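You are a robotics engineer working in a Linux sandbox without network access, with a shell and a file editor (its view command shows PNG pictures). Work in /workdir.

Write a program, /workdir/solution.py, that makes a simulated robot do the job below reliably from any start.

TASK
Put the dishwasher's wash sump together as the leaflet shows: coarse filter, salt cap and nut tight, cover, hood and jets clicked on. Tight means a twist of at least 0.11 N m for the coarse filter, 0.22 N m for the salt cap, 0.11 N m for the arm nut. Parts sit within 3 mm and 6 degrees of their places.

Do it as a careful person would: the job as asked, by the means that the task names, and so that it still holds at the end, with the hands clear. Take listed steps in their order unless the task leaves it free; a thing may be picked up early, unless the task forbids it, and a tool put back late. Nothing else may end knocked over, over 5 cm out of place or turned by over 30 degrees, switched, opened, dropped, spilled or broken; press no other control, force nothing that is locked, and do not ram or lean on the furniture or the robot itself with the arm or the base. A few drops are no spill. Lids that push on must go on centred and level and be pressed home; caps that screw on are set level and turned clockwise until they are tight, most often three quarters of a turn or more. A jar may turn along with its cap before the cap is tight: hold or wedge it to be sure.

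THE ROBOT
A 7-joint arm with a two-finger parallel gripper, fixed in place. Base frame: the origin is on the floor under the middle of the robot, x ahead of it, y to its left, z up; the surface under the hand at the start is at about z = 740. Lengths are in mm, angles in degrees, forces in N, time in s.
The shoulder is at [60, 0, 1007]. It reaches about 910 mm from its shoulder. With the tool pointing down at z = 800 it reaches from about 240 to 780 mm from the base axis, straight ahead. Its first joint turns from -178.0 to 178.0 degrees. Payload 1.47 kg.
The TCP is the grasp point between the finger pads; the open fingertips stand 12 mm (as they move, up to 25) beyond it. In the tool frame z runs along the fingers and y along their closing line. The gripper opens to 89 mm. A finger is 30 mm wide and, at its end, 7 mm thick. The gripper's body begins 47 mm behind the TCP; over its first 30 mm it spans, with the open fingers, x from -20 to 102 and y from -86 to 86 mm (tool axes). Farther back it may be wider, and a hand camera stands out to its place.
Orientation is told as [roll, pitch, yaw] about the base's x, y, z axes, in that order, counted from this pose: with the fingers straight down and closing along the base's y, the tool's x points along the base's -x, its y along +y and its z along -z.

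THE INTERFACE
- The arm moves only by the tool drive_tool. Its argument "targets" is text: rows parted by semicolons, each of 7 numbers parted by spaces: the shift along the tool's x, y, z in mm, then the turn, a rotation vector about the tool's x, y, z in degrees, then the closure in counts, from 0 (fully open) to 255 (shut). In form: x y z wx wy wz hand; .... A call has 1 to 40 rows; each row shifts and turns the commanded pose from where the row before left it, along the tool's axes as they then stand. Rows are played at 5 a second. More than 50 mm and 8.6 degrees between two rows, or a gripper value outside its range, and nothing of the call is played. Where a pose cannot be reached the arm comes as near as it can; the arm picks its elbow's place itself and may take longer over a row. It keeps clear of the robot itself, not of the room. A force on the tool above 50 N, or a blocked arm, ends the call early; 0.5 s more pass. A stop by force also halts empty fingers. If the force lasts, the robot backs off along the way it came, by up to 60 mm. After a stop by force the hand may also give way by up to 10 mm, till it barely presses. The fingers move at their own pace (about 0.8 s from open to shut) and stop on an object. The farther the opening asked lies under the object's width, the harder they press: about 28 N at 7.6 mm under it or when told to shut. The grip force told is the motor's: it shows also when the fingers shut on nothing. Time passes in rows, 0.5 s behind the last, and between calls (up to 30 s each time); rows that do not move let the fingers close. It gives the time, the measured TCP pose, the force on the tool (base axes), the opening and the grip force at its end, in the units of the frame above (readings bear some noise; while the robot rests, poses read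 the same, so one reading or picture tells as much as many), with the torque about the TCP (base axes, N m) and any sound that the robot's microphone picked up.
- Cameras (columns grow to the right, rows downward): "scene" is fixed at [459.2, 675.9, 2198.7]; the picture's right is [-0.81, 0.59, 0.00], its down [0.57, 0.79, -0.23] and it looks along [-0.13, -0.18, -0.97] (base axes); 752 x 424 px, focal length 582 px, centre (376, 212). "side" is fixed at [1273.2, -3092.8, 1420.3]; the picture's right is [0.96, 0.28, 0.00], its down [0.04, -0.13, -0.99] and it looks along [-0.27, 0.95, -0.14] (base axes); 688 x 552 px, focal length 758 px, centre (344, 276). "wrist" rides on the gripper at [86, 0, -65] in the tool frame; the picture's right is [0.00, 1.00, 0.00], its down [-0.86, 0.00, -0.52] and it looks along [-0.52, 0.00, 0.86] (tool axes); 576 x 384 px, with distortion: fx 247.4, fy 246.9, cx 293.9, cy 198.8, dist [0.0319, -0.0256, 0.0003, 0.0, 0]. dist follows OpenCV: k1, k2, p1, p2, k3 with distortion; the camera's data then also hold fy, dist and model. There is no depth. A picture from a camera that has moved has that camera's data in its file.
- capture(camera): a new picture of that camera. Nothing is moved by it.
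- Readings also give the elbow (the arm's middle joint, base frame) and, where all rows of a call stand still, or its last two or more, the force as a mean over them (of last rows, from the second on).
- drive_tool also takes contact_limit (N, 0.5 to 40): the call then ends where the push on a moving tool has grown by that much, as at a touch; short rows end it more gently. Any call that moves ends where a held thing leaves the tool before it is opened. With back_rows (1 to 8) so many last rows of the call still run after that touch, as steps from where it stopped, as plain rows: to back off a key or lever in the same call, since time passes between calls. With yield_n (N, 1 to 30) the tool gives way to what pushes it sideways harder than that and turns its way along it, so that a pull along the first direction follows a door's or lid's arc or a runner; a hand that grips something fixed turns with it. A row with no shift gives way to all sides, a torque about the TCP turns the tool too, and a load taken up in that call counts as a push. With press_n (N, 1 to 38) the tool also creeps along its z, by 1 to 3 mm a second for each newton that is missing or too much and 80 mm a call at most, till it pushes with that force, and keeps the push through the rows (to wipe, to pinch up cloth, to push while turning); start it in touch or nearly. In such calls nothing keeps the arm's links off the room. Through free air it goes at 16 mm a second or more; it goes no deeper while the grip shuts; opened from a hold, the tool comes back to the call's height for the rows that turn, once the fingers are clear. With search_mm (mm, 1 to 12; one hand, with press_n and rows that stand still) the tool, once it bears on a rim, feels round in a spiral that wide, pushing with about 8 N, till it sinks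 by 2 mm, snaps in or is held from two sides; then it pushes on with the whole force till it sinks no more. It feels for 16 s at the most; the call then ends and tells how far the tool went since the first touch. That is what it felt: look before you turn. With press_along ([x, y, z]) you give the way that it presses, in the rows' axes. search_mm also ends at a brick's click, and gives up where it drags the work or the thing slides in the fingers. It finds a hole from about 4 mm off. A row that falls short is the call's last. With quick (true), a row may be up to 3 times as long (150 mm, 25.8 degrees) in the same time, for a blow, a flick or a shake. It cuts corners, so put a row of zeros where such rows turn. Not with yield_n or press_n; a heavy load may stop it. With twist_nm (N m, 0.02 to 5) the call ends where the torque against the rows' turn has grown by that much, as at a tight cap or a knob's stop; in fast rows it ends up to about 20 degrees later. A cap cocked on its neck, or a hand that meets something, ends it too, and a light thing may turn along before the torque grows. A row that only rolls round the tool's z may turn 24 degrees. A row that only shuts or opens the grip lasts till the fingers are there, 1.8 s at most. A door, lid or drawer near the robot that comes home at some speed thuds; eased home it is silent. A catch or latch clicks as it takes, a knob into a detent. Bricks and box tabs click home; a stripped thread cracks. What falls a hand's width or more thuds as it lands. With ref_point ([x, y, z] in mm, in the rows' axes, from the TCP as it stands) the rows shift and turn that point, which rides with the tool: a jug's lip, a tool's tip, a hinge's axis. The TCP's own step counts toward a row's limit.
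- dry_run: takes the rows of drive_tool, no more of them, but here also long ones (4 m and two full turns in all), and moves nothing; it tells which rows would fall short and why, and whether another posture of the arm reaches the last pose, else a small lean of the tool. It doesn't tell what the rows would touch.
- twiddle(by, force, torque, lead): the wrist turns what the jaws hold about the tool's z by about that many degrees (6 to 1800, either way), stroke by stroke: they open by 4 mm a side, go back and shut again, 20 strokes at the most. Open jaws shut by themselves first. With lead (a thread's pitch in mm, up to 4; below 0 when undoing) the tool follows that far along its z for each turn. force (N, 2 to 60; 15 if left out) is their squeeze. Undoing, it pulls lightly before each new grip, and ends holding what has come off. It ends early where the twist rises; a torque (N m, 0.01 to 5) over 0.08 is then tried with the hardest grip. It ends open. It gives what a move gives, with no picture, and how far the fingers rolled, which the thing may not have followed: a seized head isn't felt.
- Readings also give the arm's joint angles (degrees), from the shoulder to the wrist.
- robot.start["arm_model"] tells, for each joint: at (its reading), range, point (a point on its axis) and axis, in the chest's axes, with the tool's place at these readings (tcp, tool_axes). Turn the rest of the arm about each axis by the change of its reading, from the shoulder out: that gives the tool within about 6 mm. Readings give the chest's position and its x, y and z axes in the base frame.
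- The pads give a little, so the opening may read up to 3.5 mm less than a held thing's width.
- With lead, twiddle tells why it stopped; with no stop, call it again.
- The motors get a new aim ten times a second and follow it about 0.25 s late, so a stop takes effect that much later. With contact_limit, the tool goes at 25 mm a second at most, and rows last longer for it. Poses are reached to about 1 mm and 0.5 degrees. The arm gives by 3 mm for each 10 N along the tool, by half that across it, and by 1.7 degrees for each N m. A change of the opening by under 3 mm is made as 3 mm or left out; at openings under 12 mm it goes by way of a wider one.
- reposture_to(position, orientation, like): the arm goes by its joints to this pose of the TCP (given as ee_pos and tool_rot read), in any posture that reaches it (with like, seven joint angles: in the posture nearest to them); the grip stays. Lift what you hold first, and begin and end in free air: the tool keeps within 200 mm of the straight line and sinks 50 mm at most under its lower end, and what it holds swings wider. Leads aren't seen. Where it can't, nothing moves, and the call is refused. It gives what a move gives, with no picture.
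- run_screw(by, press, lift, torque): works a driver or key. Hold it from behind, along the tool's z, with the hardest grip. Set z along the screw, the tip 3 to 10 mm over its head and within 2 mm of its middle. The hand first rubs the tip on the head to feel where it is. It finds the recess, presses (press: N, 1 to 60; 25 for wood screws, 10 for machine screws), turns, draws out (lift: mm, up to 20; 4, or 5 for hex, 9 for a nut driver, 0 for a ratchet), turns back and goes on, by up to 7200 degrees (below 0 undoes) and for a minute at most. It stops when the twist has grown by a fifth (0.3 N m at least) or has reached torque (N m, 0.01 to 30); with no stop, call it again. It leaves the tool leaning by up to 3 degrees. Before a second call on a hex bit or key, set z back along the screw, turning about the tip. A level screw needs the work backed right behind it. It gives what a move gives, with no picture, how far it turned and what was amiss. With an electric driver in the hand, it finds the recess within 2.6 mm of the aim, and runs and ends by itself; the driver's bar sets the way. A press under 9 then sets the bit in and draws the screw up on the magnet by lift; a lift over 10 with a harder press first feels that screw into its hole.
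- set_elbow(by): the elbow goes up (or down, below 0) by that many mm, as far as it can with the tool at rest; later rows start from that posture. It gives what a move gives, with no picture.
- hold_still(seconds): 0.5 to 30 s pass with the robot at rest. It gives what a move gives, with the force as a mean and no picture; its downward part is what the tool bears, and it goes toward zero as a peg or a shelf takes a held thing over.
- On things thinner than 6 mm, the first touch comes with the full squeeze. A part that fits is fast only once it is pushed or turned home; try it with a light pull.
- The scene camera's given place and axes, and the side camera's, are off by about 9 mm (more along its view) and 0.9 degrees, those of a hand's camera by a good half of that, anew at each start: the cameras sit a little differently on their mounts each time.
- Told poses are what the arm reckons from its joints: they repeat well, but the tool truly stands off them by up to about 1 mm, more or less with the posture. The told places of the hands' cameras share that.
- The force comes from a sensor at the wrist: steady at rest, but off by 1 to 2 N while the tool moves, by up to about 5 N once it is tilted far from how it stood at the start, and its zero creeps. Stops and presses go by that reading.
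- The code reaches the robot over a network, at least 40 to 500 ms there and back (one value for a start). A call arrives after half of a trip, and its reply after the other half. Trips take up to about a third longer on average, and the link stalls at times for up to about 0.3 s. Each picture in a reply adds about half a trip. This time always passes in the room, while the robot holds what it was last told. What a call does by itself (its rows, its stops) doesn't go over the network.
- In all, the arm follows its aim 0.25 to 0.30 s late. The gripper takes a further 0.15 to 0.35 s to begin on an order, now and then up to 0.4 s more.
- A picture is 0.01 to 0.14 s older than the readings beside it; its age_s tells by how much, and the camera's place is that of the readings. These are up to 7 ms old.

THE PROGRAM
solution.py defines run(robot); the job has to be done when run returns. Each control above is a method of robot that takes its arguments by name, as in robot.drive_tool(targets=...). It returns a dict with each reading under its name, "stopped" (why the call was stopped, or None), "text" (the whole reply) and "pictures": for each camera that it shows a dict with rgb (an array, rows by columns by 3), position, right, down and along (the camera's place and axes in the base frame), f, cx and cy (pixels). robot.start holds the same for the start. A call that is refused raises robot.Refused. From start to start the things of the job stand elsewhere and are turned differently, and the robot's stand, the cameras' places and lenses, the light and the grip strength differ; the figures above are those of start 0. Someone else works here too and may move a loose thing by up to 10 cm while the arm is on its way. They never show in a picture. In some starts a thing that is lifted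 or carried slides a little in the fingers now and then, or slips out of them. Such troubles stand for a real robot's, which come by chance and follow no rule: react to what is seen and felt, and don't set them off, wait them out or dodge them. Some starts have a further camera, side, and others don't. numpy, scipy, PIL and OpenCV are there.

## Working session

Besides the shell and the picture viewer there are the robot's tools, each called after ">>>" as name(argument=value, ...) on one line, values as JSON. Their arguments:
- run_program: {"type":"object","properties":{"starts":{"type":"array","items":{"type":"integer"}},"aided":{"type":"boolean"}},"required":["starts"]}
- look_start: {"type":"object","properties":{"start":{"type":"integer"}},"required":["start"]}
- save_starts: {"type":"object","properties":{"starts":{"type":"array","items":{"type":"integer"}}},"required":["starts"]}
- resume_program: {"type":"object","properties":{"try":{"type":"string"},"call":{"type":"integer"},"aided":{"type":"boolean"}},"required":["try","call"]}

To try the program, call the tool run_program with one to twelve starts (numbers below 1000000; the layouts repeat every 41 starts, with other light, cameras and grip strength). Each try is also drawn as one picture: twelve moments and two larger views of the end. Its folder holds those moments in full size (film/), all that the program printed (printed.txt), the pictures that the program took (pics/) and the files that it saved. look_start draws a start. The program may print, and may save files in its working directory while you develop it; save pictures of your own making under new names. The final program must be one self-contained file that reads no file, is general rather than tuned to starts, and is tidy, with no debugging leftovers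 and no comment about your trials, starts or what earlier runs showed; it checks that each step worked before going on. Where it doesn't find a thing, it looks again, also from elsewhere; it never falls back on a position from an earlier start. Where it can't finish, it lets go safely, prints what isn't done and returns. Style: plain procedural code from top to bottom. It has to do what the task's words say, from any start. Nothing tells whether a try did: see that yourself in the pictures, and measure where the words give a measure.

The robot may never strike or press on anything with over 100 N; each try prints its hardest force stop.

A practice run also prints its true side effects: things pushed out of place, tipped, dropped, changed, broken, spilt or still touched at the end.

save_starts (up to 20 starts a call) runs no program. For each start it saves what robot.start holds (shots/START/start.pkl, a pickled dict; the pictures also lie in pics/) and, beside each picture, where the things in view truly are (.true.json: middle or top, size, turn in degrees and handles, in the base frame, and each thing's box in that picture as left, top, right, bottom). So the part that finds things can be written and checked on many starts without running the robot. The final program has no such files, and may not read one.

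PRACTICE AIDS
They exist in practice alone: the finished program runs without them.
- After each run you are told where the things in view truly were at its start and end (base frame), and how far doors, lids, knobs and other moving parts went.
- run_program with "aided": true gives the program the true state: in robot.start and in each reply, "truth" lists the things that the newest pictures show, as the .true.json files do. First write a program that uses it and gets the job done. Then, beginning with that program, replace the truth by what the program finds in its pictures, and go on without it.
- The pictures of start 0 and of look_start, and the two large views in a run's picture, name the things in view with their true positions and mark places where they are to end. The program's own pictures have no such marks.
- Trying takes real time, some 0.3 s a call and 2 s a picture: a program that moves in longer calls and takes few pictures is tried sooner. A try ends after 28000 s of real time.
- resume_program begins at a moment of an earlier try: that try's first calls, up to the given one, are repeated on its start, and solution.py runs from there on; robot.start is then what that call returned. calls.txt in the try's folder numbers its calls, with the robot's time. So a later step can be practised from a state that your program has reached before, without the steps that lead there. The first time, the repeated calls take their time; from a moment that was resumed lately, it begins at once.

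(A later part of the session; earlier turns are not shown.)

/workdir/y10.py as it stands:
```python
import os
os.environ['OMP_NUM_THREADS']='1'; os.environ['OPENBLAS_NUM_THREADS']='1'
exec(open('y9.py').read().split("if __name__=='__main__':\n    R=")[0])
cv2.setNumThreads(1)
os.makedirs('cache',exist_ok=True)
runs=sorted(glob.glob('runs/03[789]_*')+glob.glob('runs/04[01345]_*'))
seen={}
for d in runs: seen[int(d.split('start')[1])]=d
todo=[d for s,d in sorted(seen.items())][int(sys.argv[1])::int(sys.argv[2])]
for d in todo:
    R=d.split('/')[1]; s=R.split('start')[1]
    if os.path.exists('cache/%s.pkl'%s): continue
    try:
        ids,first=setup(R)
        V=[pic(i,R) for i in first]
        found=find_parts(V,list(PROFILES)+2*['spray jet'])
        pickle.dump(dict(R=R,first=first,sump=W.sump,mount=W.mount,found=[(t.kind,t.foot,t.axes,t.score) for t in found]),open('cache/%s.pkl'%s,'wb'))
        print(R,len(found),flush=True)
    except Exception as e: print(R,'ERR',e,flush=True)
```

View /workdir/m.png

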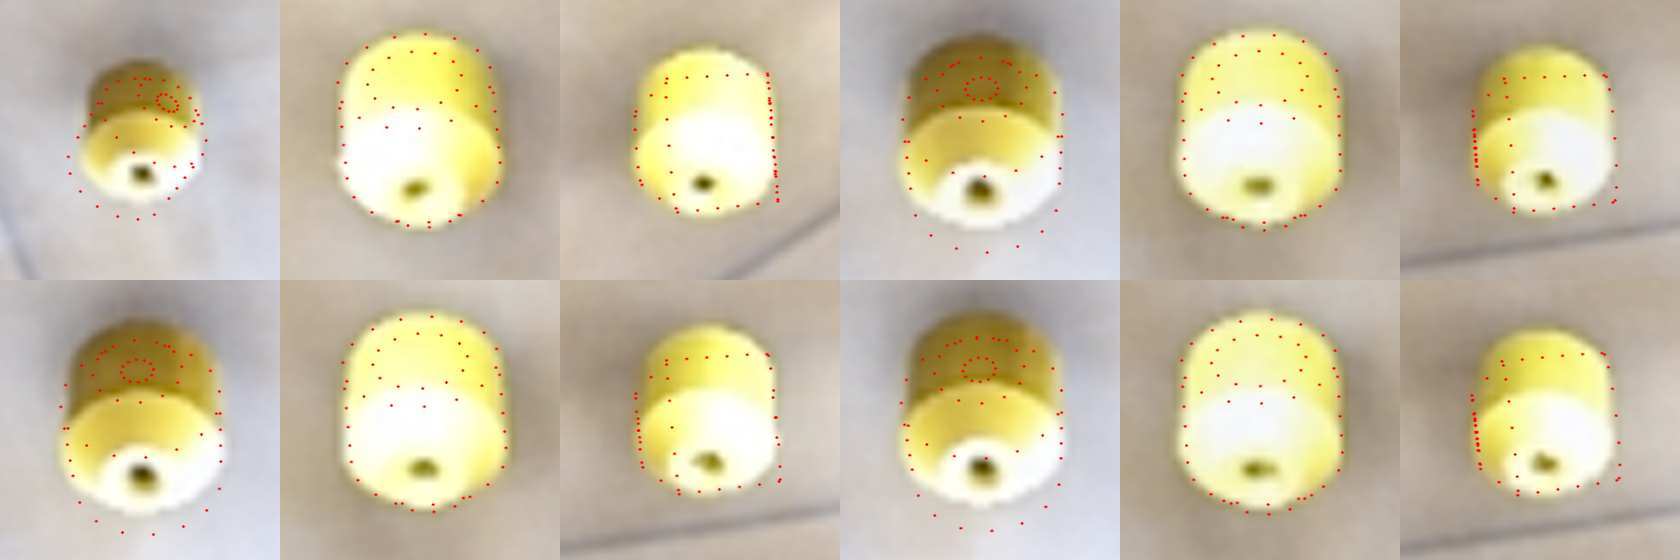

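```bash
cd /workdir; tail -3 c0.log c1.log; pgrep -f y10.py; ls cache | wc -l; wc -l src/*.py; cat src/g_zhunt.py
```

```text
14108
14110
14113
14114
24
   108 src/a_head.py
   179 src/b_motion.py
    86 src/c_camera.py
   142 src/d_sump.py
    32 src/dev.py
   169 src/e_shapes.py
   205 src/f_search.py
   195 src/g_plan.py
   231 src/g_zhunt.py
   337 src/h_handle.py
   333 src/i_steps.py
    69 src/z_run.py
    13 src/zz_dev.py
  2099 total

# ---------------------------------------------------------------- finding a part that was moved or dropped

def covered(view, things):
    """The pixels that these things take up in a view."""
    mask = np.zeros(view.clear.shape, np.uint8)
    for thing in things:
        if thing.kind in SEALS:
            ring = thing.foot + circle(size_of(thing.kind)[0] - 2, 2, 24)[0] @ thing.axes.T
            cv2.polylines(mask, [np.round(project(view, ring)).astype(np.int32)], True, 1, 4)
        else:
            cv2.fillConvexPoly(mask, cv2.convexHull(np.round(project(view, points_of(thing))).astype(np.int32)), 1)
    return cv2.dilate(mask, np.ones((5, 5), np.uint8))


def edge_strength(view):
    return np.sqrt((view.gx ** 2 + view.gy ** 2).mean(2))


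def evidence(kind, view, before):
    """For each pixel, whether it shows the part: an edge that is new, near its colour, and on no other part."""
    table = on_sump(*np.mgrid[-200:201:40, -360:361:40].reshape(2, -1))
    table = table[in_picture(view, table)]
    warp = cv2.findHomography(project(before, table), project(view, table))[0]
    old = np.where(before.clear > 0, edge_strength(before) * (1 - covered(before, W.first_stock)), 9)
    old = cv2.warpPerspective(cv2.dilate(old, np.ones((3, 3), np.uint8)), warp, old.shape[::-1], borderValue=9)
    strength = edge_strength(view)
    found = np.clip(2 * (strength - 1.5 * old - np.median(strength)), 0, 1) * view.clear
    found *= 0.2 + cv2.dilate(likeness(kind, view.tints[..., :3], 1.5), np.ones((5, 5), np.uint8))
    found *= 1 - 0.85 * covered(view, W.loose + W.fitted)
    return cv2.GaussianBlur(np.dstack([found, view.clear]), (0, 0), 2 + 0.5 * size_of(kind)[0])


def likely_places(kind, views, count):
    """Where the part's middle may be, by all the views together."""
    radius, height = size_of(kind)
    span = np.hypot(radius, height / 2)
    places = on_sump(*np.mgrid[-212:290:4, -420:346:4, min(radius, height / 2):125:6].reshape(3, -1))
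    gap = cKDTree(obstacles()).query(places, distance_upper_bound=span + 3)[0]
    places = places[((places[:, 2] < W.sump[2] + span) | (gap < span + 3)) & (gap > min(radius, height / 2) - 4)]
    padded = np.concatenate([places, places[:-len(places) % 1000]]).reshape(-1, 1000, 3)
    total = sum(sample(evidence(kind, view, before), project(view, padded)) * in_picture(view, padded)[..., None]
                for view, before in zip(views, W.first_views)).reshape(-1, 2)[:len(places)]
    scores, found = total[:, 0] / (total[:, 1] + 0.7), []
    for _ in range(count):
        found.append(places[scores.argmax()])
        note("  likely", in_sump(found[-1]).round(), round(scores.max(), 3), miss(make_thing(kind, found[-1] - height / 2 * UP)))
        scores[np.linalg.norm(places[:, :2] - found[-1][:2], axis=1) < span + 10] = 0
    return found


def in_picture(view, points):
    size = np.array(view.rgb.shape[1::-1])
    return (abs(project(view, points) - size / 2) < size / 2).all(-1)


def look_round(place, count=3, distances=(185, 215, 250)):
    """Views of a place from different sides, each from the first of these distances that leaves room."""
    points, poses = obstacles(), []
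    points = points[np.linalg.norm(points[:, :2] - place[:2], axis=1) < 400]
    tree = cKDTree(points)
    for heading in bearing(place) + np.arange(-150, 151, 30.0):
        for lean in (-10, 5, 20, 35):
            for distance in distances:
                position, axes = pose_to_see(place, distance, heading, lean), tool_axes(heading, lean)
                if (position[2] - hand_depth(axes, 40) > W.sump[2] + CARRY_HEIGHT
                        and pose_margin(points, position, axes, [FULL_OPENING]) > 12):
                    sight = axes @ [0.518, 0, -0.856]
                    hidden = tree.query(place + np.arange(24, 130, 4.0)[:, None] * sight)[0].min() < 7
                    poses.append((sight, 0.002 * distance + hidden, (position, heading, lean)))
                    break
    chosen = []
    for _ in range(min(count, len(poses))):
        chosen.append(max(poses, key=lambda pose: min([np.linalg.norm(pose[0] - other[0]) for other in chosen],
                                                      default=-pose[0][2]) - pose[1]))
    views = []
    for _, _, pose in sorted(chosen, key=lambda entry: entry[2][1]):
        try:
            travel(*pose, FULL_OPENING)
        except NoWay:
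            continue
        views.append(add_tints(look(), W.table))
    return views


def softened(view, width):
    return SimpleNamespace(**{**vars(view), "edges": cv2.GaussianBlur(view.edges, (0, 0), width)})


def all_attitudes(kind):
    """Turns that point a round part's axis in all directions, about 12 degrees apart."""
    return [turned(swing) @ turned(tilt, [0, 1, 0]) for tilt in np.arange(0, 91 if kind in ONE_WAY_UP else 181, 11.25)
            for swing in np.linspace(0, 360, 1 + int(30 * np.sin(np.radians(tilt))), endpoint=False)]


def settle(thing, views):
    """Fit all of a thing's pose, and make it exact where it evidently stands on the table."""
    refine(thing, views, np.eye(3), np.eye(3) if thing.kind == "spray arm" else thing.axes.T[:2], (5, 4, 3, 2, 1.5))
    if thing.kind in REVERSIBLE and tilt_of(thing) > 90:
        thing = flipped(thing)
    low = points_of(thing)[:, 2].min() - W.sump[2]
    if low < 3.5:
        if np.hypot(*thing.axes[:2, 2]) * max(size_of(thing.kind)[0], 14) < 3.3:
            thing = pointed(thing, np.sign(thing.axes[2, 2]) * UP)
        thing.foot = thing.foot + (W.sump[2] - points_of(thing)[:, 2].min()) * UP
    refine(thing, views, np.eye(3)[:2], [UP] if thing.kind == "spray arm" or 1 < tilt_of(thing) < 179 else [])
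    thing.score *= colour_score(thing, views)[0] ** 0.1
    return thing


def match_any_way(kind, place, views):
    """The pose of a round part near a place, whichever way it lies."""
    step = 1.8 + 0.09 * size_of(kind)[0]
    soft = [softened(view, 0.8 * step) for view in views]
    shifts = grid_of(*((way, 4 * step, step) for way in np.eye(3)))
    upright, rough = make_thing(kind, place - size_of(kind)[1] / 2 * UP), []
    for attitude in all_attitudes(kind):
        thing = swung(upright, attitude)
        above = points_of(thing)[:, 2].min() + shifts[:, 2] > W.sump[2] - 1 - step
        if above.any():
            rough.append(best_match([thing], soft, shifts[above]))
    rough = sorted(rough, key=lambda thing: -thing.score)[:14]
    soft = [softened(view, 1.2) for view in views]
    fits = [settle(best_match([thing], soft, shifts / 4), views) for thing in rough]
    best = max(fits, key=lambda thing: thing.score, default=None)
    if best and kind not in ONE_WAY_UP:
        other = settle(best_match([flipped(best)], soft, shifts / 3), views)
        note("  flip %.2f %.2f" % (best.score, other.score))
        best = max(best, other, key=lambda thing: thing.score)
    return best


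def inspect(kind, place):
    """Look at a place from close by; returns the part as it lies there, or None."""
    views = look_round(place)
    thing = match_any_way(kind, place, views) if views else None
    if thing: note("inspect", kind, in_sump(middle(thing)).round(), "tilt %.0f score %.2f" % (tilt_of(thing), thing.score), miss(thing))
    return thing if thing and thing.score > 0.36 and not mistaken(thing) else None


def hunt_arm(views):
    """The spray arm, on the table or across other things."""
    places = on_sump(*np.mgrid[-200:241:40, -340:341:40].reshape(2, -1))
    for arm in candidates("spray arm", (0, 15, 30, 45, 60), places, views, 10)[:2]:
        close = views_of(arm.foot, views, 60) + look_round(middle(arm))
        pitches = [swung(arm, turned(pitch, arm.axes[:, 1])) for pitch in np.arange(-30, 31, 2.0)]
        arm = best_match(pitches, [softened(view, 1.5) for view in close], grid_of(*((way, 8, 2) for way in np.eye(3))))
        arm = turn_arm(settle(arm, close), close, [0])
        note("inspect arm", in_sump(middle(arm)).round(), "tilt %.0f score %.2f" % (tilt_of(arm), arm.score), miss(arm))
        if arm.score > 0.28:
            return arm
    return None


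def hunt(kind, views, first):
    """Look closely at three places where a part seems to be, from that one of the likeliest on; returns it, or None."""
    if kind == "spray arm":
        return hunt_arm(views)
    found = []
    for place in likely_places(kind, views, first + 3)[first:]:
        thing = inspect(kind, place)
        if thing:
            failures = sum(np.linalg.norm(tried[:2] - thing.foot[:2]) < 40 for tried, _ in W.blocked)
            thing.score *= 0.6 ** max(0, failures - 1)
            found.append(thing)
            if thing.score > 0.4:
                break
    return max(found, key=lambda thing: thing.score, default=None)


def still_there(thing, views):
    """False where the views take in a part's place and do not show the part."""
    if not views_of(middle(thing), views, -25):
        return True
    least = 0.15 if thing.kind == "impeller" else 0.25
    return best_match([thing], views_of(middle(thing), views), level_shifts(2, 1)).score > least


def missing_kinds():
    missing = list(PROFILES) + 2 * ["spray jet"]
    for thing in W.loose + W.fitted:
        missing.remove(thing.kind)
    return missing


def search_back():
    """Look for missing parts in the shade at the back of the table, on either side of the leaflet."""
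    u, v, turn = W.leaflet
    places = on_sump(*np.mgrid[280:401:40, -400:341:40].reshape(2, -1))
    places = places[reach(places.T) < 900]
    aside = (places - on_sump(u, v)) @ direction(W.sump[3] + turn + 90)
    for area in places[aside < -215], places[aside > 215]:
        if len(area) > 2 and missing_kinds():
            views = [add_tints(view, area=area) for view in look_round(area.mean(0), 2, (280, 250, 220))]
            W.loose += find_parts(views, missing_kinds(), 0.35, area) if views else []
            note("back", in_sump(area.mean(0)).round(), len(views), missing_kinds(), [(t.kind, in_sump(t.foot).round().tolist(), round(t.score, 2)) for t in W.loose if in_sump(t.foot)[0] > 250])


def take_stock():
    """Find the leaflet and the loose parts, as they stand at the start."""
    W.first_views = survey()
    W.leaflet = find_leaflet(W.first_views)
    W.table = np.median([view.table for view in W.first_views], axis=0)
    W.loose = find_parts(W.first_views, missing_kinds())
    W.rails = rails_under_rings()
    search_back()
    W.first_stock = [make_thing(thing.kind, thing.foot, thing.axes) for thing in W.loose]
    note("leaflet", W.leaflet, [(t.kind, in_sump(t.foot).round().tolist(), round(t.score, 2)) for t in W.loose if t.score < 0.5], len(W.loose))


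def look_again(needed):
    """Check that the loose parts lie where they did, and find those that do not; the needed kind must turn up."""
    views = survey()
    if W.rails:
        follow_rails(views)
    W.loose = [thing for thing in W.loose if still_there(thing, views)]
    note("missing", missing_kinds(), W.tumbled)
    moved = [kind for kind in missing_kinds() if kind not in W.tumbled]
    W.loose += find_parts(views, moved)
    W.tumbled.update(moved)
    for first, shift in ((0, -35), (3, 30)):
        for kind in missing_kinds():
            if not first or kind == needed:
                W.loose += filter(None, [hunt(kind, views, first)])
        if not any(thing.kind == needed for thing in W.loose):
            W.loose += find_parts(survey(shift), [needed], 0.3)
        if not any(thing.kind == needed for thing in W.loose):
            search_back()
        if any(thing.kind == needed for thing in W.loose):
            return
    raise NotFound("the %s was not found" % needed)tail: option used in invalid context -- 3
```

```bash
cd /workdir; cat src/f_search.py; cat y10.py y11.py y13.py
```

```text
# ---------------------------------------------------------------- finding the parts

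def add_tints(view, table=None, area=None):
    """Give the view its colours against the table's; if not given, they are taken from that area, or the work area."""
    logs = np.log(cv2.GaussianBlur(view.rgb.astype(np.float32), (0, 0), 0.8) + 8)
    tints = logs @ np.array([[1 / 3, 1, -0.5], [1 / 3, 0, 1], [1 / 3, -1, -0.5]], np.float32)
    if table is None:
        pixels = project(view, on_sump(*np.mgrid[-200:160:8, -370:340:8].reshape(2, -1)) if area is None else area)
        table = np.median(sample(tints, pixels)[sample(view.clear, pixels) > 0.5], axis=0)
    view.table = table
    view.tints = np.dstack([(tints - table) * view.clear[..., None], view.clear])
    return view


def likeness(kind, tints, slack=1.0):
    """How well these colours suit a kind of part, from 0 to 1."""
    colour = np.array(COLOURS[kind])
    spread = slack * (np.array([0.25, 0.12, 0.05]) + 0.2 * np.linalg.norm(colour[1:]) * np.array([0.3, 1, 0.6]))
    return np.exp(-0.5 * (((tints - colour) / spread) ** 2).sum(-1))


def colour_score(thing, views, shifts=np.zeros((1, 3))):
    """How well the pictures' colour suits the thing (1 at best), for each shift of it."""
    total = sum(sample(view.tints, shifted_pixels(view, outline(thing, view)[2], shifts)).sum(1) for view in views)
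    return likeness(thing.kind, total[:, :3] / (total[:, 3:] + 1e-3)) * (total[:, 3] > 3)


def best_match(choices, views, shifts):
    """The likeliest of these poses of a thing, each tried at all the shifts."""
    scores = np.array([edge_score(choice, views, shifts) * colour_score(choice, views, shifts) ** 0.2
                       for choice in choices])
    index, shift = np.unravel_index(scores.argmax(), scores.shape)
    best = make_thing(choices[index].kind, choices[index].foot + shifts[shift], choices[index].axes)
    best.score = scores.max()
    return best


def grid_of(*lines):
    """All sums of one vector from each line; a line is a direction, how far it goes either way, and its step."""
    shifts = np.zeros((1, 3))
    for way, span, step in lines:
        shifts = (shifts[:, None] + np.arange(-span, span + 0.01, step)[:, None] * way).reshape(-1, 3)
    return shifts


def views_of(point, views, margin=15):
    size = np.array(views[0].rgb.shape[1::-1])
    return [view for view in views if (abs(project(view, point) - size / 2) < size / 2 + margin).all()]


def peg_evidence(arm, views):
    """Above zero where the middle peg is on the arm's +x blade; on the other, three nozzles look alike."""
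    patch, total = grid_of((arm.axes[:, 0], 5, 0.5), (arm.axes[:, 1], 5, 0.5)) + 16 * arm.axes[:, 2], 0.0
    for view in views:
        for side in (-1, 1):
            along = side * np.array([NOZZLES[3], PEGS[1], NOZZLES[4]])
            pixels = project(view, arm.foot + patch + along[:, None, None] * arm.axes[:, 0])
            if sample(view.clear, pixels).min() > 0.9:
                inner, spot, outer = (values - np.median(values) for values in sample(view.tone, pixels).mean(2))
                nozzle = (inner + outer) / 2
                if inner @ outer > 0.5 * np.linalg.norm(inner) * np.linalg.norm(outer):
                    oddness = ((spot - nozzle) ** 2).sum() / (nozzle ** 2).sum()
                    total += side * np.clip(np.log(oddness / 0.3), -1.5, 1.5)
    return total


def turn_arm(arm, views, angles):
    """Turn the spray arm about its hub to where its blades and pegs are seen."""
    choices = [make_thing(arm.kind, arm.foot, turned(angle) @ arm.axes) for angle in angles]
    arm.axes = max(choices, key=lambda choice: edge_score(choice, views)[0]).axes
    refine(arm, views, np.eye(3)[:2], [UP])
    if peg_evidence(arm, views) < 0:
        arm.axes = arm.axes @ turned(180)
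    return refine(arm, views, np.eye(3)[:2], [UP])


def candidates(kind, heights, places, views, count):
    """The likeliest spots for a part that stands upright within 20 mm of the places, at one of these heights."""
    shifts, found = level_shifts(20, 2), []
    for place in places:
        near = views_of(place, views)
        for height in heights if near else []:
            thing = make_thing(kind, place + height * UP)
            thing.shown = lambda points: np.hypot(*points.T[:2]) < 60
            colour = colour_score(thing, near, shifts)
            if colour.max() > 0.2:
                likely = shifts[colour > 0.2]
                scores = edge_score(thing, near, likely) * colour[colour > 0.2] ** 0.2
                found.append((scores.max(), make_thing(kind, thing.foot + likely[scores.argmax()])))
    best = [thing for _, thing in sorted(found, key=lambda entry: -entry[0])[:count]]
    for thing in best:
        near = views_of(thing.foot, views, 60)
        if kind == "spray arm":
            turn_arm(thing, near, np.arange(0, 180, 1.5))
        else:
            refine(thing, near, np.eye(3)[:2])
        thing.score *= colour_score(thing, near)[0] ** 0.2
    return sorted(best, key=lambda thing: -thing.score)


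def footprint(thing):
    """Upright columns that cover the thing, as rows of x, y, radius and the height of the top."""
    radius, height = size_of(thing.kind)
    if thing.kind == "spray arm":
        along = np.linspace(-136, 136, 19)
        centres = middle(thing) + along[:, None] * thing.axes[:, 0]
        return np.column_stack([centres[:, :2], 21.7 - 0.07 * abs(along), centres[:, 2] + 15])
    upright, flat = abs(thing.axes[2, 2]), np.hypot(*thing.axes[:2, 2])
    x, y, z = middle(thing)
    return np.array([[x, y, np.hypot(radius, flat * height / 2), z + upright * height / 2 + flat * radius]])


def overlap(one, other):
    a, b = footprint(one), footprint(other)
    return (np.linalg.norm(a[:, None, :2] - b[:, :2], axis=2) < a[:, None, 2] + b[:, 2] - 5).any()


def mistaken(thing):
    """Whether a match rests on the edges of a part that is known to be there."""
    own = points_of(thing)
    return any((cKDTree(points_of(other)).query(own)[0] < 4.5).mean() > 0.42
               or np.linalg.norm(middle(thing) - middle(other)) < 9
               for other in W.loose + W.fitted if other.kind not in SEALS)


def find_leaflet(views):
    """The middle of the leaflet's lower edge in the sump's frame, and its turn."""
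    along = np.r_[np.linspace(-205, 205, 42), np.repeat([-210, 210], 14)]
    up = np.r_[np.zeros(42), np.tile(np.linspace(5, 135, 14), 2)]
    inward = np.array([[0, 1]] * 42 + [[1, 0]] * 14 + [[-1, 0]] * 14)
    u, v = np.mgrid[130:250:2.5, -70:120:3.0].reshape(2, -1)
    best = (-1.0, None)
    for turn in np.arange(-14.0, 14.1, 1.0):
        sheet = np.array([direction(W.sump[3] + turn + 90), 0.454 * direction(W.sump[3] + turn) + 0.891 * UP])
        contrast = 0
        for view in views:
            outside, inside = (sample(view.tints, shifted_pixels(
                view, on_sump(190, 0) + (np.column_stack([along, up]) + side * inward) @ sheet,
                on_sump(u - 190, v) - W.sump[:3])) for side in (-2.5, 2.5))
            seen = (outside[..., 3] > 0.99) & (inside[..., 3] > 0.99)
            contrast = contrast + (seen * np.clip((inside - outside) @ [0.3, -1, 2, 0], -0.2, 0.2)).sum(1)
        index = contrast.argmax()
        best = max(best, (contrast[index], (u[index], v[index], turn)))
    return best[1]


def find_parts(views, wanted, least=0.22, places=None):
    """Share out the likeliest spots near these places, or on the work area, among the wanted kinds of part."""
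    if places is None:
        u, v = np.mgrid[-200:281:40, -360:341:40].reshape(2, -1)
        places = on_sump(u, v)[(abs(u) > 55) | (abs(v) > 90)]
    spots = []
    for kind in set(wanted):
        heights = (RAIL_HEIGHT, 0) if kind in RINGS else (0,)
        spots += candidates(kind, heights, places, views, 4 + 2 * wanted.count(kind))
    found = []
    for spot in sorted(spots, key=lambda thing: -thing.score):
        u, v, _ = in_sump(spot.foot)
        if (spot.score > least and (abs(u) > 75 or abs(v) > 110)
                and sum(thing.kind == spot.kind for thing in found) < wanted.count(spot.kind)
                and not any(overlap(spot, thing) for thing in found + W.loose)):
            found.append(spot)
    return found


def look_down(u, v, distance=300):
    """A view of the table from straight above that point."""
    heading = W.sump[3]
    poses = [(pose_to_see(on_sump(u, v), distance, heading, lean), heading, lean) for lean in (LOOK_LEAN, 24, 16, 8, 0)]
    travel(*next((pose for pose in poses if in_reach(pose[0], tool_axes(*pose[1:]), 14)), poses[-1]), FULL_OPENING)
    return add_tints(look())


def survey(shift=0):
    """Pictures from above of the whole work area."""
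    return [look_down(u + shift, v + shift)
            for u, v in ((-110, -250), (90, -250), (90, 0), (90, 250), (-110, 250), (-110, 0), (-10, -40))]


def rails_under_rings():
    """The rails, by the places of the rings on them; None if that cannot be told."""
    rings = {thing.kind: thing.foot for thing in W.loose if thing.kind in RINGS and in_sump(thing.foot)[2] > 5}
    if len(rings) < 2:
        return None
    order = [kind for kind in RINGS if kind in rings]
    along = unit(rings[order[0]] - rings[order[-1]])
    centre = rings[order[0]] - {"pump seal": 79, "salt seal": -5}[order[0]] * along
    return make_thing("rails", centre - RAIL_HEIGHT * UP, turned(azimuth(along)))


def follow_rails(views):
    """Find the rails again near where they were, since a touch may shift them."""
    near = [softened(view, 0.8) for view in views_of(W.rails.foot, views)]
    best, found = 0.2, W.rails
    for angle in np.arange(-20, 20.1, 1.0) if near else []:
        rails = make_thing("rails", W.rails.foot, turned(angle) @ W.rails.axes)
        shifts = grid_of((rails.axes[:, 0], 40, 4), (rails.axes[:, 1], 39, 1.5))
        scores = edge_score(rails, near, shifts)
        if scores.max() > best:
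            best, found = scores.max(), make_thing("rails", rails.foot + shifts[scores.argmax()], rails.axes)
    note('rails', in_sump(found.foot).round(1), round(azimuth(found.axes[:, 0]) - W.sump[3], 1), round(best, 2))
    W.rails = found


import os
os.environ['OMP_NUM_THREADS']='1'; os.environ['OPENBLAS_NUM_THREADS']='1'
exec(open('y9.py').read().split("if __name__=='__main__':\n    R=")[0])
cv2.setNumThreads(1)
os.makedirs('cache',exist_ok=True)
runs=sorted(glob.glob('runs/03[789]_*')+glob.glob('runs/04[01345]_*'))
seen={}
for d in runs: seen[int(d.split('start')[1])]=d
todo=[d for s,d in sorted(seen.items())][int(sys.argv[1])::int(sys.argv[2])]
for d in todo:
    R=d.split('/')[1]; s=R.split('start')[1]
    if os.path.exists('cache/%s.pkl'%s): continue
    try:
        ids,first=setup(R)
        V=[pic(i,R) for i in first]
        found=find_parts(V,list(PROFILES)+2*['spray jet'])
        pickle.dump(dict(R=R,first=first,sump=W.sump,mount=W.mount,found=[(t.kind,t.foot,t.axes,t.score) for t in found]),open('cache/%s.pkl'%s,'wb'))
        print(R,len(found),flush=True)
    except Exception as e: print(R,'ERR',e,flush=True)
exec(open('y9.py').read().split("if __name__=='__main__':\n    R=")[0])
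import os
def prep(R):
    f='cache/m_%s.pkl'%R
    if not os.path.exists(f):
        setup(R); pickle.dump((W.sump,W.mount),open(f,'wb'))
    W.sump,W.mount=pickle.load(open(f,'rb')); W.loose=[];W.fitted=[];W.blocked=[];W.rails=None;W.held=None
def grip(R,i):
    view=pic(i,R,15.9); W.held=make_thing('spray jet',[0,0,29.3],np.diag([-1.,1,-1]))
    expected=carried(view.tcp,view.tool); x,y,z=view.tool.T
    shifts = grid_of((x, 7, 0.5), (z, 7, 0.5))
    raw=edge_score(expected, [view], shifts); scores = raw - 0.035 * np.linalg.norm(shifts, axis=1)
    seen = make_thing(expected.kind, expected.foot + shifts[scores.argmax()], expected.axes)
    e=edge_score(expected,[view])[0]
    print(R,i,'%.2f -> %.2f'%(e,raw[scores.argmax()]),(shifts[scores.argmax()]@view.tool).round(1), 'raw best',(shifts[raw.argmax()]@view.tool).round(1),raw.max().round(2), in_sump(expected.foot).round(1))
    arm=seat('spray arm','tower',88); measure_arm(arm,view); print('   ',NOTES[-1].strip())
    return overlay(view,[expected,arm],centre=expected.foot,k=4,half=45)
if __name__=='__main__':
    ims=[]
    for R,I in (('045_start116',('586','620','1211','1237')),('045_start117',('610','644','717','747'))):
        prep(R)
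        for i in I: ims.append(grip(R,i))
    cv2.imwrite('m.png',np.vstack([np.hstack(ims[:4]),np.hstack(ims[4:])]))
exec(open('y11.py').read().split("if __name__=='__main__':\n    ims")[0])
cv2.setNumThreads(1)
R='045_start116'; prep(R)
ids=sorted((f.split('/')[-1][:-10] for f in glob.glob('runs/%s/pics/*_wrist.png'%R)),key=int)
W.table=np.median([pic(i,R).table for i in ids[15:22]],axis=0); print(W.table)
def tri(V):
    A_=np.zeros((3,3));b=np.zeros(3)
    for v in V:
        ax,pl=camera(v); d=ax[2]; M=np.eye(3)-np.outer(d,d); A_+=M; b+=M@pl
    return np.linalg.solve(A_,b)
ims=[]
for S in ('639 643 646','666 671 674','692 697 700','719 724 727','747 752 755','773 776 779','797 800 803'):
    V=[add_tints(pic(i,R),W.table) for i in S.split()]; p=tri(V); p[2]=748
    t=match_any_way('spray jet',p,V)
    up=settle(best_match([make_thing('spray jet',[*p[:2],740])],V,level_shifts(10,0.5)),V)
    u0=refine(best_match([make_thing('spray jet',[*p[:2],740])],V,level_shifts(10,0.5)),V,np.eye(3)[:2]); u0.score*=colour_score(u0,V)[0]**0.1
    print(S,in_sump(middle(t)).round(1),'tilt %.0f score %.2f'%(tilt_of(t),t.score),'| up',in_sump(middle(up)).round(1),'%.0f %.2f'%(tilt_of(up),up.score),'| fixed %.2f'%u0.score,NOTES[-1].strip())
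    if len(ims)<12: ims+=[overlay(v,[t],k=7,half=20) for v in V]
cv2.imwrite('m.png',np.vstack([np.hstack(ims[:6]),np.hstack(ims[6:])]))
```

```bash
cd /workdir; cat src/a_head.py src/b_motion.py src/c_camera.py
```

```text
"""Assembles the dishwasher's wash sump in the order of its leaflet.

Lengths are in mm, angles in degrees, forces in N.  A tool pose is a position, a heading (the
compass direction of the hand camera's side) and a lean (of the fingers toward that side).
The sump's frame has u toward the leaflet, v along the sump to the left and z up from the table.
A thing's pose is its foot (the middle of its underside) and its axes.
"""
from functools import lru_cache
from itertools import product
from types import SimpleNamespace

import cv2
import numpy as np
from scipy.optimize import least_squares
from scipy.spatial import cKDTree
from scipy.spatial.transform import Rotation

UP = np.array([0.0, 0.0, 1.0])
SHOULDER = np.array([60.0, 0.0, 1007.0])
TABLE_Z = 740.0
FULL_OPENING = 88.7
LOOK_LEAN = 31.0        # at which the hand camera looks straight down
MAX_SWING = 158.0       # heading against the arm's own bearing that the last joint allows
NEAR_MAST = 95.0        # from this turn of the first joint on, the arm comes near the robot's mast

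# Bosses of the sump: u, v, height of the rim, inner radius of the rim.
BOSSES = {
    "bowl": (0.0, 54.9, 43.3, 45.8),
    "pump": (-44.1, -26.3, 33.3, 18.3),
    "valve": (-48.2, -83.4, 31.3, 9.5),
    "salt": (37.8, -75.4, 43.3, 16.8),
    "tower": (33.8, -16.8, 84.1, 13.1),
}

# What the hand keeps clear of: the bosses, as radius, height and bore, and blocks in the sump's frame,
# as the ranges of u and v, the height, and the spacing of the points that stand for them.
COLUMNS = (("bowl", 50, 43, 46), ("bowl", 46, 43, 46), ("bowl", 27, 24, 0), ("pump", 27, 22, 0), ("pump", 22, 33, 0),
           ("valve", 14, 31, 0), ("salt", 26, 26, 0), ("salt", 22, 43, 0),
           ("tower", 13.5, 84, 0), ("tower", 7, 105, 0), ("tower", 4.5, 118, 0))
BLOCKS = (
    (-75.5, 75.5, -110.5, 110.5, 12, 7), (33, 57, -132, 132, 8, 10),        # the sump's base and its clamps
    (-700, 300, 390, 391, 560, 25), (470, 471, -500, 390, 400, 30),         # the walls
    (-66, 142, -490, -372, 30, 14), (-54, 94, -478, -384, 80, 14),          # the neighbouring kit
    (-54, 94, -465, -395, 113, 14), (-190, -105, -450, -366, 20, 14), (205, 405, -548, -488, 265, 20),
)
LEAFLET_UNSEEN = (140, 20, 0)       # till it has been seen, the hand keeps clear of it as if it stood this near

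# Half of each part's section, as (radius, height) corners.
PROFILES = {
    "fine filter": ((20.6, 0), (23.8, 0), (23.8, 45.6), (20.8, 45.6)),
    "filter plate": ((24.7, 0), (27, 0), (27, 4.4), (49.3, 4.4), (49.6, 7.3), (27.5, 7), (27.3, 18.9), (24.7, 18.6)),
    "coarse filter": ((16.5, 0), (19, 0), (19.8, 36), (26.8, 36), (26.5, 47.6), (17, 47.6)),
    "check valve": ((0, 0), (8.7, 0), (9, 15.8), (6, 21), (5.6, 31.9), (0, 31.9)),
    "impeller": ((2, 0), (17.1, 0), (17.1, 1.6), (7, 2), (7, 34), (0, 34)),
    "pump seal": ((22.7, 0), (26.6, 0), (26.6, 3.6), (22.6, 3.6)),
    "valve hood": ((13.3, 0), (16.3, 0), (16.4, 26.1), (14.3, 29), (0, 29), (0, 26), (13.3, 26)),
    "pump cover": ((22, 0), (25.9, 0), (26.1, 22.1), (23.4, 26), (0, 26), (0, 23), (22, 23)),
    "salt seal": ((21.9, 0), (25.6, 0), (25.6, 3.6), (21.8, 3.6)),
    "salt cap": ((22, 0), (25.9, 0), (25.9, 18.2), (24.5, 20), (0, 20), (0, 17), (22, 17)),
    "bearing ring": ((7.6, 0), (14.7, 0), (14.8, 3.6), (7.3, 3.6)),
    "spray arm": ((7.2, 0), (21.7, 0), (21.7, 18), (7.2, 18)),
    "arm nut": ((4, 0), (13.9, 0), (14.1, 15.5), (12.1, 18), (0, 18), (0, 14), (4, 14)),
    "spray jet": ((4.7, 0), (7.7, 0), (8, 12), (4.4, 16), (1.6, 16), (1.8, 10), (4.7, 10)),
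}
# Colours against the table's: log brightness, red over blue, green over both.
COLOURS = {
    "fine filter": (0.2, -0.16, 0), "filter plate": (0.3, -0.26, 0), "coarse filter": (-0.32, -0.4, -0.03),
    "check valve": (-0.5, -0.33, -0.02), "impeller": (0.22, -0.19, 0.01), "pump seal": (-0.04, 0.65, -0.32),
    "valve hood": (-0.06, 0.95, 0.06), "pump cover": (0.48, -0.18, 0.01), "salt seal": (0.02, -0.47, 0.47),
    "salt cap": (-0.05, -1.07, -0.07), "bearing ring": (0.55, -0.16, 0.02), "spray arm": (0.55, -0.26, 0.02),
    "arm nut": (-0.46, -0.22, -0.02), "spray jet": (0.24, 0.66, 0.33),
}
RINGS = ("pump seal", "salt seal", "bearing ring")
REVERSIBLE = RINGS + ("fine filter",)    # the same either way up
ONE_WAY_UP = REVERSIBLE + ("filter plate",)     # not looked for upside down
RAIL_HEIGHT = 9.0       # the rings come on a pair of rails
PEGS = (-128.0, 72.0, 128.0)            # along the spray arm, for the jets
NOZZLES = (-100.0, -72.0, -42.0, 42.0, 100.0)

# How a part is gripped: the width between the fingers, the height of their tips over its foot,
# and the height of the point that they hold when it has tipped over.
GRIPS = {
    "fine filter": (47.3, 30, 23), "filter plate": (55, 10, 14), "coarse filter": (53.5, 38.5, 42),
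    "check valve": (11.6, 22, 27), "impeller": (13.6, 24, 5), "pump seal": (4, 0.5, 2), "valve hood": (32.3, 10, 14),
    "pump cover": (51.8, 8, 12), "salt seal": (4, 0.5, 2), "salt cap": (52, 5, 10), "bearing ring": (29, 0.5, 2),
    "spray arm": (43.2, 4, 10), "arm nut": (27.6, 6, 9), "spray jet": (15.9, 4, 7),
}
LEAN_RANGE = (-35.0, 62.0)      # beyond it the camera or the wrist would meet the table
SEALS = {"pump seal": -115.0, "salt seal": 95.0}    # with the heading on the sump at which each is laid
SEAL_LEAN = 35.0        # a soft seal is pinched by its wall, with a corner of the fingers
CARRY_HEIGHT = 58.0     # clears every loose part, wherever it has been put
NO_HEADWAY = 28.0       # the cost of a grasp that leaves a part on its side
TRIES = 12              # for each step

W = SimpleNamespace()   # what is known about the robot and the work


class Mishap(Exception):
    """Something went wrong that a fresh look and another try may put right."""


class NotFound(Mishap):
    """A part did not turn up in any look."""


class NoWay(Mishap):
    """A move was not begun, for want of room."""


# ---------------------------------------------------------------- moving the arm

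def wrap(angle):
    return (angle + 180.0) % 360.0 - 180.0


def unit(vectors):
    return vectors / (np.linalg.norm(vectors, axis=-1, keepdims=True) + 1e-9)


def direction(angle):
    return np.array([np.cos(np.radians(angle)), np.sin(np.radians(angle)), 0.0])


def bearing(point):
    return np.degrees(np.arctan2(point[1] - SHOULDER[1], point[0] - SHOULDER[0]))


def reach(point):
    return np.hypot(point[0] - SHOULDER[0], point[1] - SHOULDER[1])


def tool_axes(heading, lean=0.0):
    """The tool's x, y and z as columns."""
    c, s = np.cos(np.radians(lean)), np.sin(np.radians(lean))
    x, z = c * direction(heading) + s * UP, s * direction(heading) - c * UP
    return np.column_stack([x, np.cross(z, x), z])


def heading_and_lean(axes):
    heading = np.degrees(np.arctan2(axes[0, 1], -axes[1, 1]))
    return heading, np.degrees(np.arctan2(axes[2, 0], -axes[2, 2]))


def measured_pose():
    turn = Rotation.from_euler("xyz", W.reading["tool_rot"], degrees=True).as_matrix()
    return np.array(W.reading["ee_pos"], float), turn @ np.diag([-1.0, 1.0, -1.0])


def tip_length(opening):
    """How far the fingertips stand beyond the TCP."""
    return np.interp(opening, [0, 16, 26, 37, 47, 58, 68, 78, 89],
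                     [24.4, 25.3, 25.2, 24.6, 23.4, 21.6, 19.4, 16.6, 12.5])


def counts(opening):
    return int(np.clip(round(255 * (1 - opening / FULL_OPENING)), 0, 255))


def joint_angles(position, axes):
    """The arm's posture for a pose, with the elbow up, and the distance from shoulder to wrist."""
    x, y, z = axes.T
    flange = position - 247 * z - SHOULDER
    forearm = unit(flange)
    for _ in range(5):
        offset = unit(forearm - (forearm @ z) * z)
        wrist = flange - 76 * offset
        span, outward = np.linalg.norm(wrist), unit(wrist * [1, 1, 0])
        rise = np.arcsin(wrist[2] / span)
        slope = rise - np.arccos(np.clip((span ** 2 + 34716) / (702.4 * span), -1, 1)) - 0.2225
        forearm = np.cos(slope) * outward + np.sin(slope) * UP
    upper = 1.3935 - rise - np.arccos(np.clip((span ** 2 - 34716) / (595.4 * span), -1, 1))
    left = np.cross(UP, outward)
    return np.degrees([np.arctan2(outward[1], outward[0]), upper, 0, np.pi / 2 - slope - upper,
                       np.arctan2(z @ left, z @ np.cross(left, forearm)), np.arccos(forearm @ z),
                       -np.arctan2(offset @ y, offset @ x)]), span


def in_reach(position, axes, spare=8.0):
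    """Whether the arm gets to this pose with its wrist well bent and its joints within range."""
    angles, span = joint_angles(position, axes)
    return (138 + spare < span < 649 - spare and abs(angles[4]) < 108 - spare
            and angles[5] > 8 + spare and abs(angles[6]) < 168 - spare)


def reposture(position, axes, share=1.0):
    """Go to a pose by the joints, that share of the way to the posture with the elbow up."""
    angles = Rotation.from_matrix(axes @ np.diag([-1.0, 1.0, -1.0])).as_euler("xyz", degrees=True)
    like = share * joint_angles(position, axes)[0] + (1 - share) * np.array(W.reading["joint angles"])
    W.reading = W.robot.reposture_to(position=position.tolist(), orientation=angles.tolist(), like=like.tolist())
    W.position, W.axes = position, axes
    check_hold()


def raise_elbow():
    """The elbow drifts sideways as the tool moves about: bring it back up, in stages that keep the tool still."""
    before = np.inf
    while 12 < abs(W.reading["joint angles"][2]) < before - 5:
        before = abs(W.reading["joint angles"][2])
        try:
            reposture(W.position, W.axes, min(1.0, 18 / before))
        except W.robot.Refused:
            note("REFUSED")
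            return
    if abs(W.reading["joint angles"][2]) > 35: note("ELBOW", W.reading["joint angles"])


def check_hold():
    if W.held and ("left the tool" in str(W.reading["stopped"]) or W.reading["width"] < min(0.55 * W.grip_width, 6)):
        kind, W.held = W.held.kind, None
        W.tumbled.add(kind)
        raise Mishap("the %s slipped out of the fingers" % kind)


def drive(poses, **options):
    """Play a list of (position, axes) as rows; returns why it stopped early, or None."""
    for first in range(0, len(poses), 40):
        rows = []
        for position, axes in poses[first:first + 40]:
            shift = W.axes.T @ (position - W.position)
            turn = Rotation.from_matrix(W.axes.T @ axes).as_rotvec(degrees=True)
            rows.append(" ".join("%.3f" % x for x in [*shift, *turn]) + " %d" % W.closure)
            W.position, W.axes = position, axes
        W.reading = W.robot.drive_tool(targets="; ".join(rows), **options)
        W.heard += str(W.reading.get("heard") or "")
        if W.reading.get("heard"): note("heard", W.reading["heard"])
        stopped = W.reading["stopped"]
        if stopped:
            if "as was asked" not in stopped: note("STOP", stopped[:70], W.reading["width"], W.reading["ee_pos"], W.reading["wrist_force"])
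            W.position, W.axes = measured_pose()
        check_hold()
        if stopped:
            return stopped
    return None


def path_from(start, heading0, lean0, position, heading, lean, step):
    """Poses along a straight line that bends round the robot, with the wrist within its range."""
    heading0 = bearing(start) + wrap(heading0 - bearing(start))
    heading = bearing(position) + wrap(heading - bearing(position))
    swing0, swing = heading0 - bearing(start), heading - bearing(position)
    nearest = min(reach(start), reach(position), 300.0)
    t = np.linspace(0, 1, 201)
    points = start + t[:, None] * (position - start)
    flat = points[:, :2] - SHOULDER[:2]
    points[:, :2] = SHOULDER[:2] + flat * np.maximum(1, nearest / np.hypot(*flat.T))[:, None]
    headings = heading0 + t * (heading - heading0)
    limit = max(abs(swing0), abs(swing), MAX_SWING)
    headings = np.clip(headings, bearing(points.T) - limit, bearing(points.T) + limit)
    leans = lean0 + t * (lean - lean0)
    cost = np.maximum(np.linalg.norm(np.diff(points, axis=0), axis=1) / step,
                      np.hypot(np.diff(headings), np.diff(leans)) / 7.5)
    cost = np.r_[0, np.cumsum(cost + 1e-9)]
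    marks = np.linspace(0, cost[-1], int(np.ceil(cost[-1])) + 1)[1:]
    table = np.column_stack([np.interp(marks, cost, x) for x in (*points.T, headings, leans)])
    return [(row[:3], tool_axes(row[3], row[4])) for row in table]


def move(position, heading=None, lean=None, step=40.0, **options):
    """Move along a line and come to rest; returns why it stopped early, or None."""
    now = heading_and_lean(W.axes)
    poses = path_from(W.position, *now, np.array(position, float), now[0] if heading is None else heading,
                      now[1] if lean is None else lean, step)
    return drive(poses + poses[-1:], **options)


def correct_pose(tolerance):
    """In free air, take out what is left between the pose asked for and the pose reached."""
    goal = W.position, *heading_and_lean(W.axes)
    for _ in range(2):
        position, axes = measured_pose()
        miss, askew = position - goal[0], np.degrees(Rotation.from_matrix(axes.T @ W.axes).magnitude())
        if np.hypot(*miss[:2]) < tolerance and abs(miss[2]) < 0.7 and askew < 0.6:
            return
        W.position, W.axes = W.position + 0.7 * miss, W.axes if askew < 0.6 else axes
        move(*goal)
    if np.linalg.norm(measured_pose()[0] - goal[0]) > 3:
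        raise Mishap("the arm does not reach its pose")


def set_opening(opening):
    W.closure = counts(opening)
    drive([(W.position, W.axes)])
    return W.reading["width"]


def force():
    return np.array(W.reading["wrist_force"], float)

# ---------------------------------------------------------------- the hand camera

def make_view(picture):
    """A picture with the pose that it was taken from, its colour gradients and its edges."""
    position, axes = measured_pose()
    u, _, vt = np.linalg.svd(np.array([picture["right"], picture["down"], picture["along"]], float))
    view = SimpleNamespace(
        told_axes=u @ vt, told_place=np.array(picture["position"], float), tcp=position, tool=axes,
        focal=np.array([picture["f"], picture["fy"]]), centre=np.array([picture["cx"], picture["cy"]]),
        dist=np.array(picture["dist"], float), opening=W.reading["width"], rgb=picture["rgb"])
    view.tone = cv2.GaussianBlur(np.sqrt(view.rgb.astype(np.float32) + 5), (0, 0), 0.7)
    view.gx, view.gy = cv2.Scharr(view.tone, -1, 1, 0) / 32, cv2.Scharr(view.tone, -1, 0, 1) / 32
    mask_fingers(view)
    return view


def look():
    return make_view(W.robot.capture(camera="wrist")["pictures"]["wrist"])


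def camera(view, mount=None):
    """The camera's true axes (rows) and place; mount is its error: three turns, three shifts."""
    mount = W.mount if mount is None else mount
    turn = cv2.Rodrigues(np.radians(mount[:3]))[0]
    return turn @ view.told_axes, view.told_place + view.told_axes.T @ mount[3:]


def project(view, points, mount=None):
    axes, place = camera(view, mount)
    local = (points - place) @ axes.T
    flat = local[..., :2] / np.maximum(local[..., 2:], 1.0)
    r2 = np.minimum((flat ** 2).sum(-1, keepdims=True), 2.5)
    k1, k2, p1 = view.dist[:3]
    bent = flat * (1 + k1 * r2 + k2 * r2 ** 2 + 2 * p1 * flat[..., 1:]) + p1 * r2 * np.array([0, 1])
    return bent * view.focal + view.centre


def sample(image, pixels):
    flat = pixels.reshape(-1, pixels.shape[-2], 2).astype(np.float32)
    values = cv2.remap(image, flat[..., 0], flat[..., 1], cv2.INTER_LINEAR, borderMode=cv2.BORDER_REPLICATE)
    return values.reshape(pixels.shape[:-1] + image.shape[2:])


def mask_fingers(view):
    """Mark where the picture shows the room, and there the edges as (cos, sin) of twice their angle."""
    view.clear = np.zeros(view.rgb.shape[:2], np.float32)
    view.clear[3:-3, 3:-3] = 1
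    half, tip = view.opening / 2, tip_length(view.opening)
    for side in (-1, 1):
        for x, y0, y1, z0, z1 in ((15.5, -0.8, 8.5, tip + 0.8, tip - 45), (16, 0, 14, tip - 12, tip - 45),
                                  (19, 0, 24, tip - 30, tip - 60), (21, 6, 38, tip - 45, tip - 80)):
            corners = np.array([[a, side * (half + b), c] for a in (-x, x) for b in (y0, y1) for c in (z0, z1)])
            pixels = project(view, view.tcp + corners @ view.tool.T)
            cv2.fillConvexPoly(view.clear, cv2.convexHull(np.round(pixels).astype(np.int32)), 0)
    xx, yy, xy = (view.gx ** 2).sum(2), (view.gy ** 2).sum(2), (view.gx * view.gy).sum(2)
    scale = view.clear / (xx + yy + 4 * np.median(xx + yy))
    view.edges = np.dstack([(yy - xx) * scale, -2 * xy * scale, view.clear])


def pose_to_see(target, distance, heading, lean):
    """Where the TCP has to be for the camera to look at the target from that distance."""
    local = np.array([86.0, 0.0, -65.0]) + distance * np.array([-0.518, 0.0, 0.856])
    return np.asarray(target, float) - tool_axes(heading, lean) @ local


def find_edges(view, points, tangents, outward, sign, span):
    """The strongest edge across each projected model point, within span pixels.

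    sign is +1 where the picture gets brighter outward, -1 where it gets darker, 0 for any change.
    Returns the edge pixels, their normals and their strengths (0 where there is none)."""
    pixels = project(view, points)
    along = project(view, points + 0.1 * tangents) - pixels
    normals = along[:, ::-1] * [1, -1] / (np.linalg.norm(along, axis=1, keepdims=True) + 1e-9)
    normals *= np.where(((project(view, points + 0.1 * outward) - pixels) * normals).sum(1) < 0, -1, 1)[:, None]
    steps = np.arange(-span, span + 0.01, 0.25)
    line = pixels[:, None] + steps[:, None] * normals[:, None]
    slope = sample(view.gx, line) * normals[:, None, :1] + sample(view.gy, line) * normals[:, None, 1:]
    sign = np.broadcast_to(sign, len(points))[:, None]
    slope = np.where(sign == 0, np.sqrt((slope ** 2).mean(-1)), sign * slope.mean(-1))
    best, peak = slope.argmax(1), slope.max(1)
    weights = np.maximum(0, slope - 0.7 * peak[:, None]) * (abs(steps - steps[best][:, None]) < 1.6)
    offset = (weights * steps).sum(1) / (weights.sum(1) + 1e-9)
    valid = (best > 0) & (best < len(steps) - 1) & (peak > 0.1) & (sample(view.clear, line).min(1) > 0.5)
    return pixels + offset[:, None] * normals, normals, peak * valid
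```

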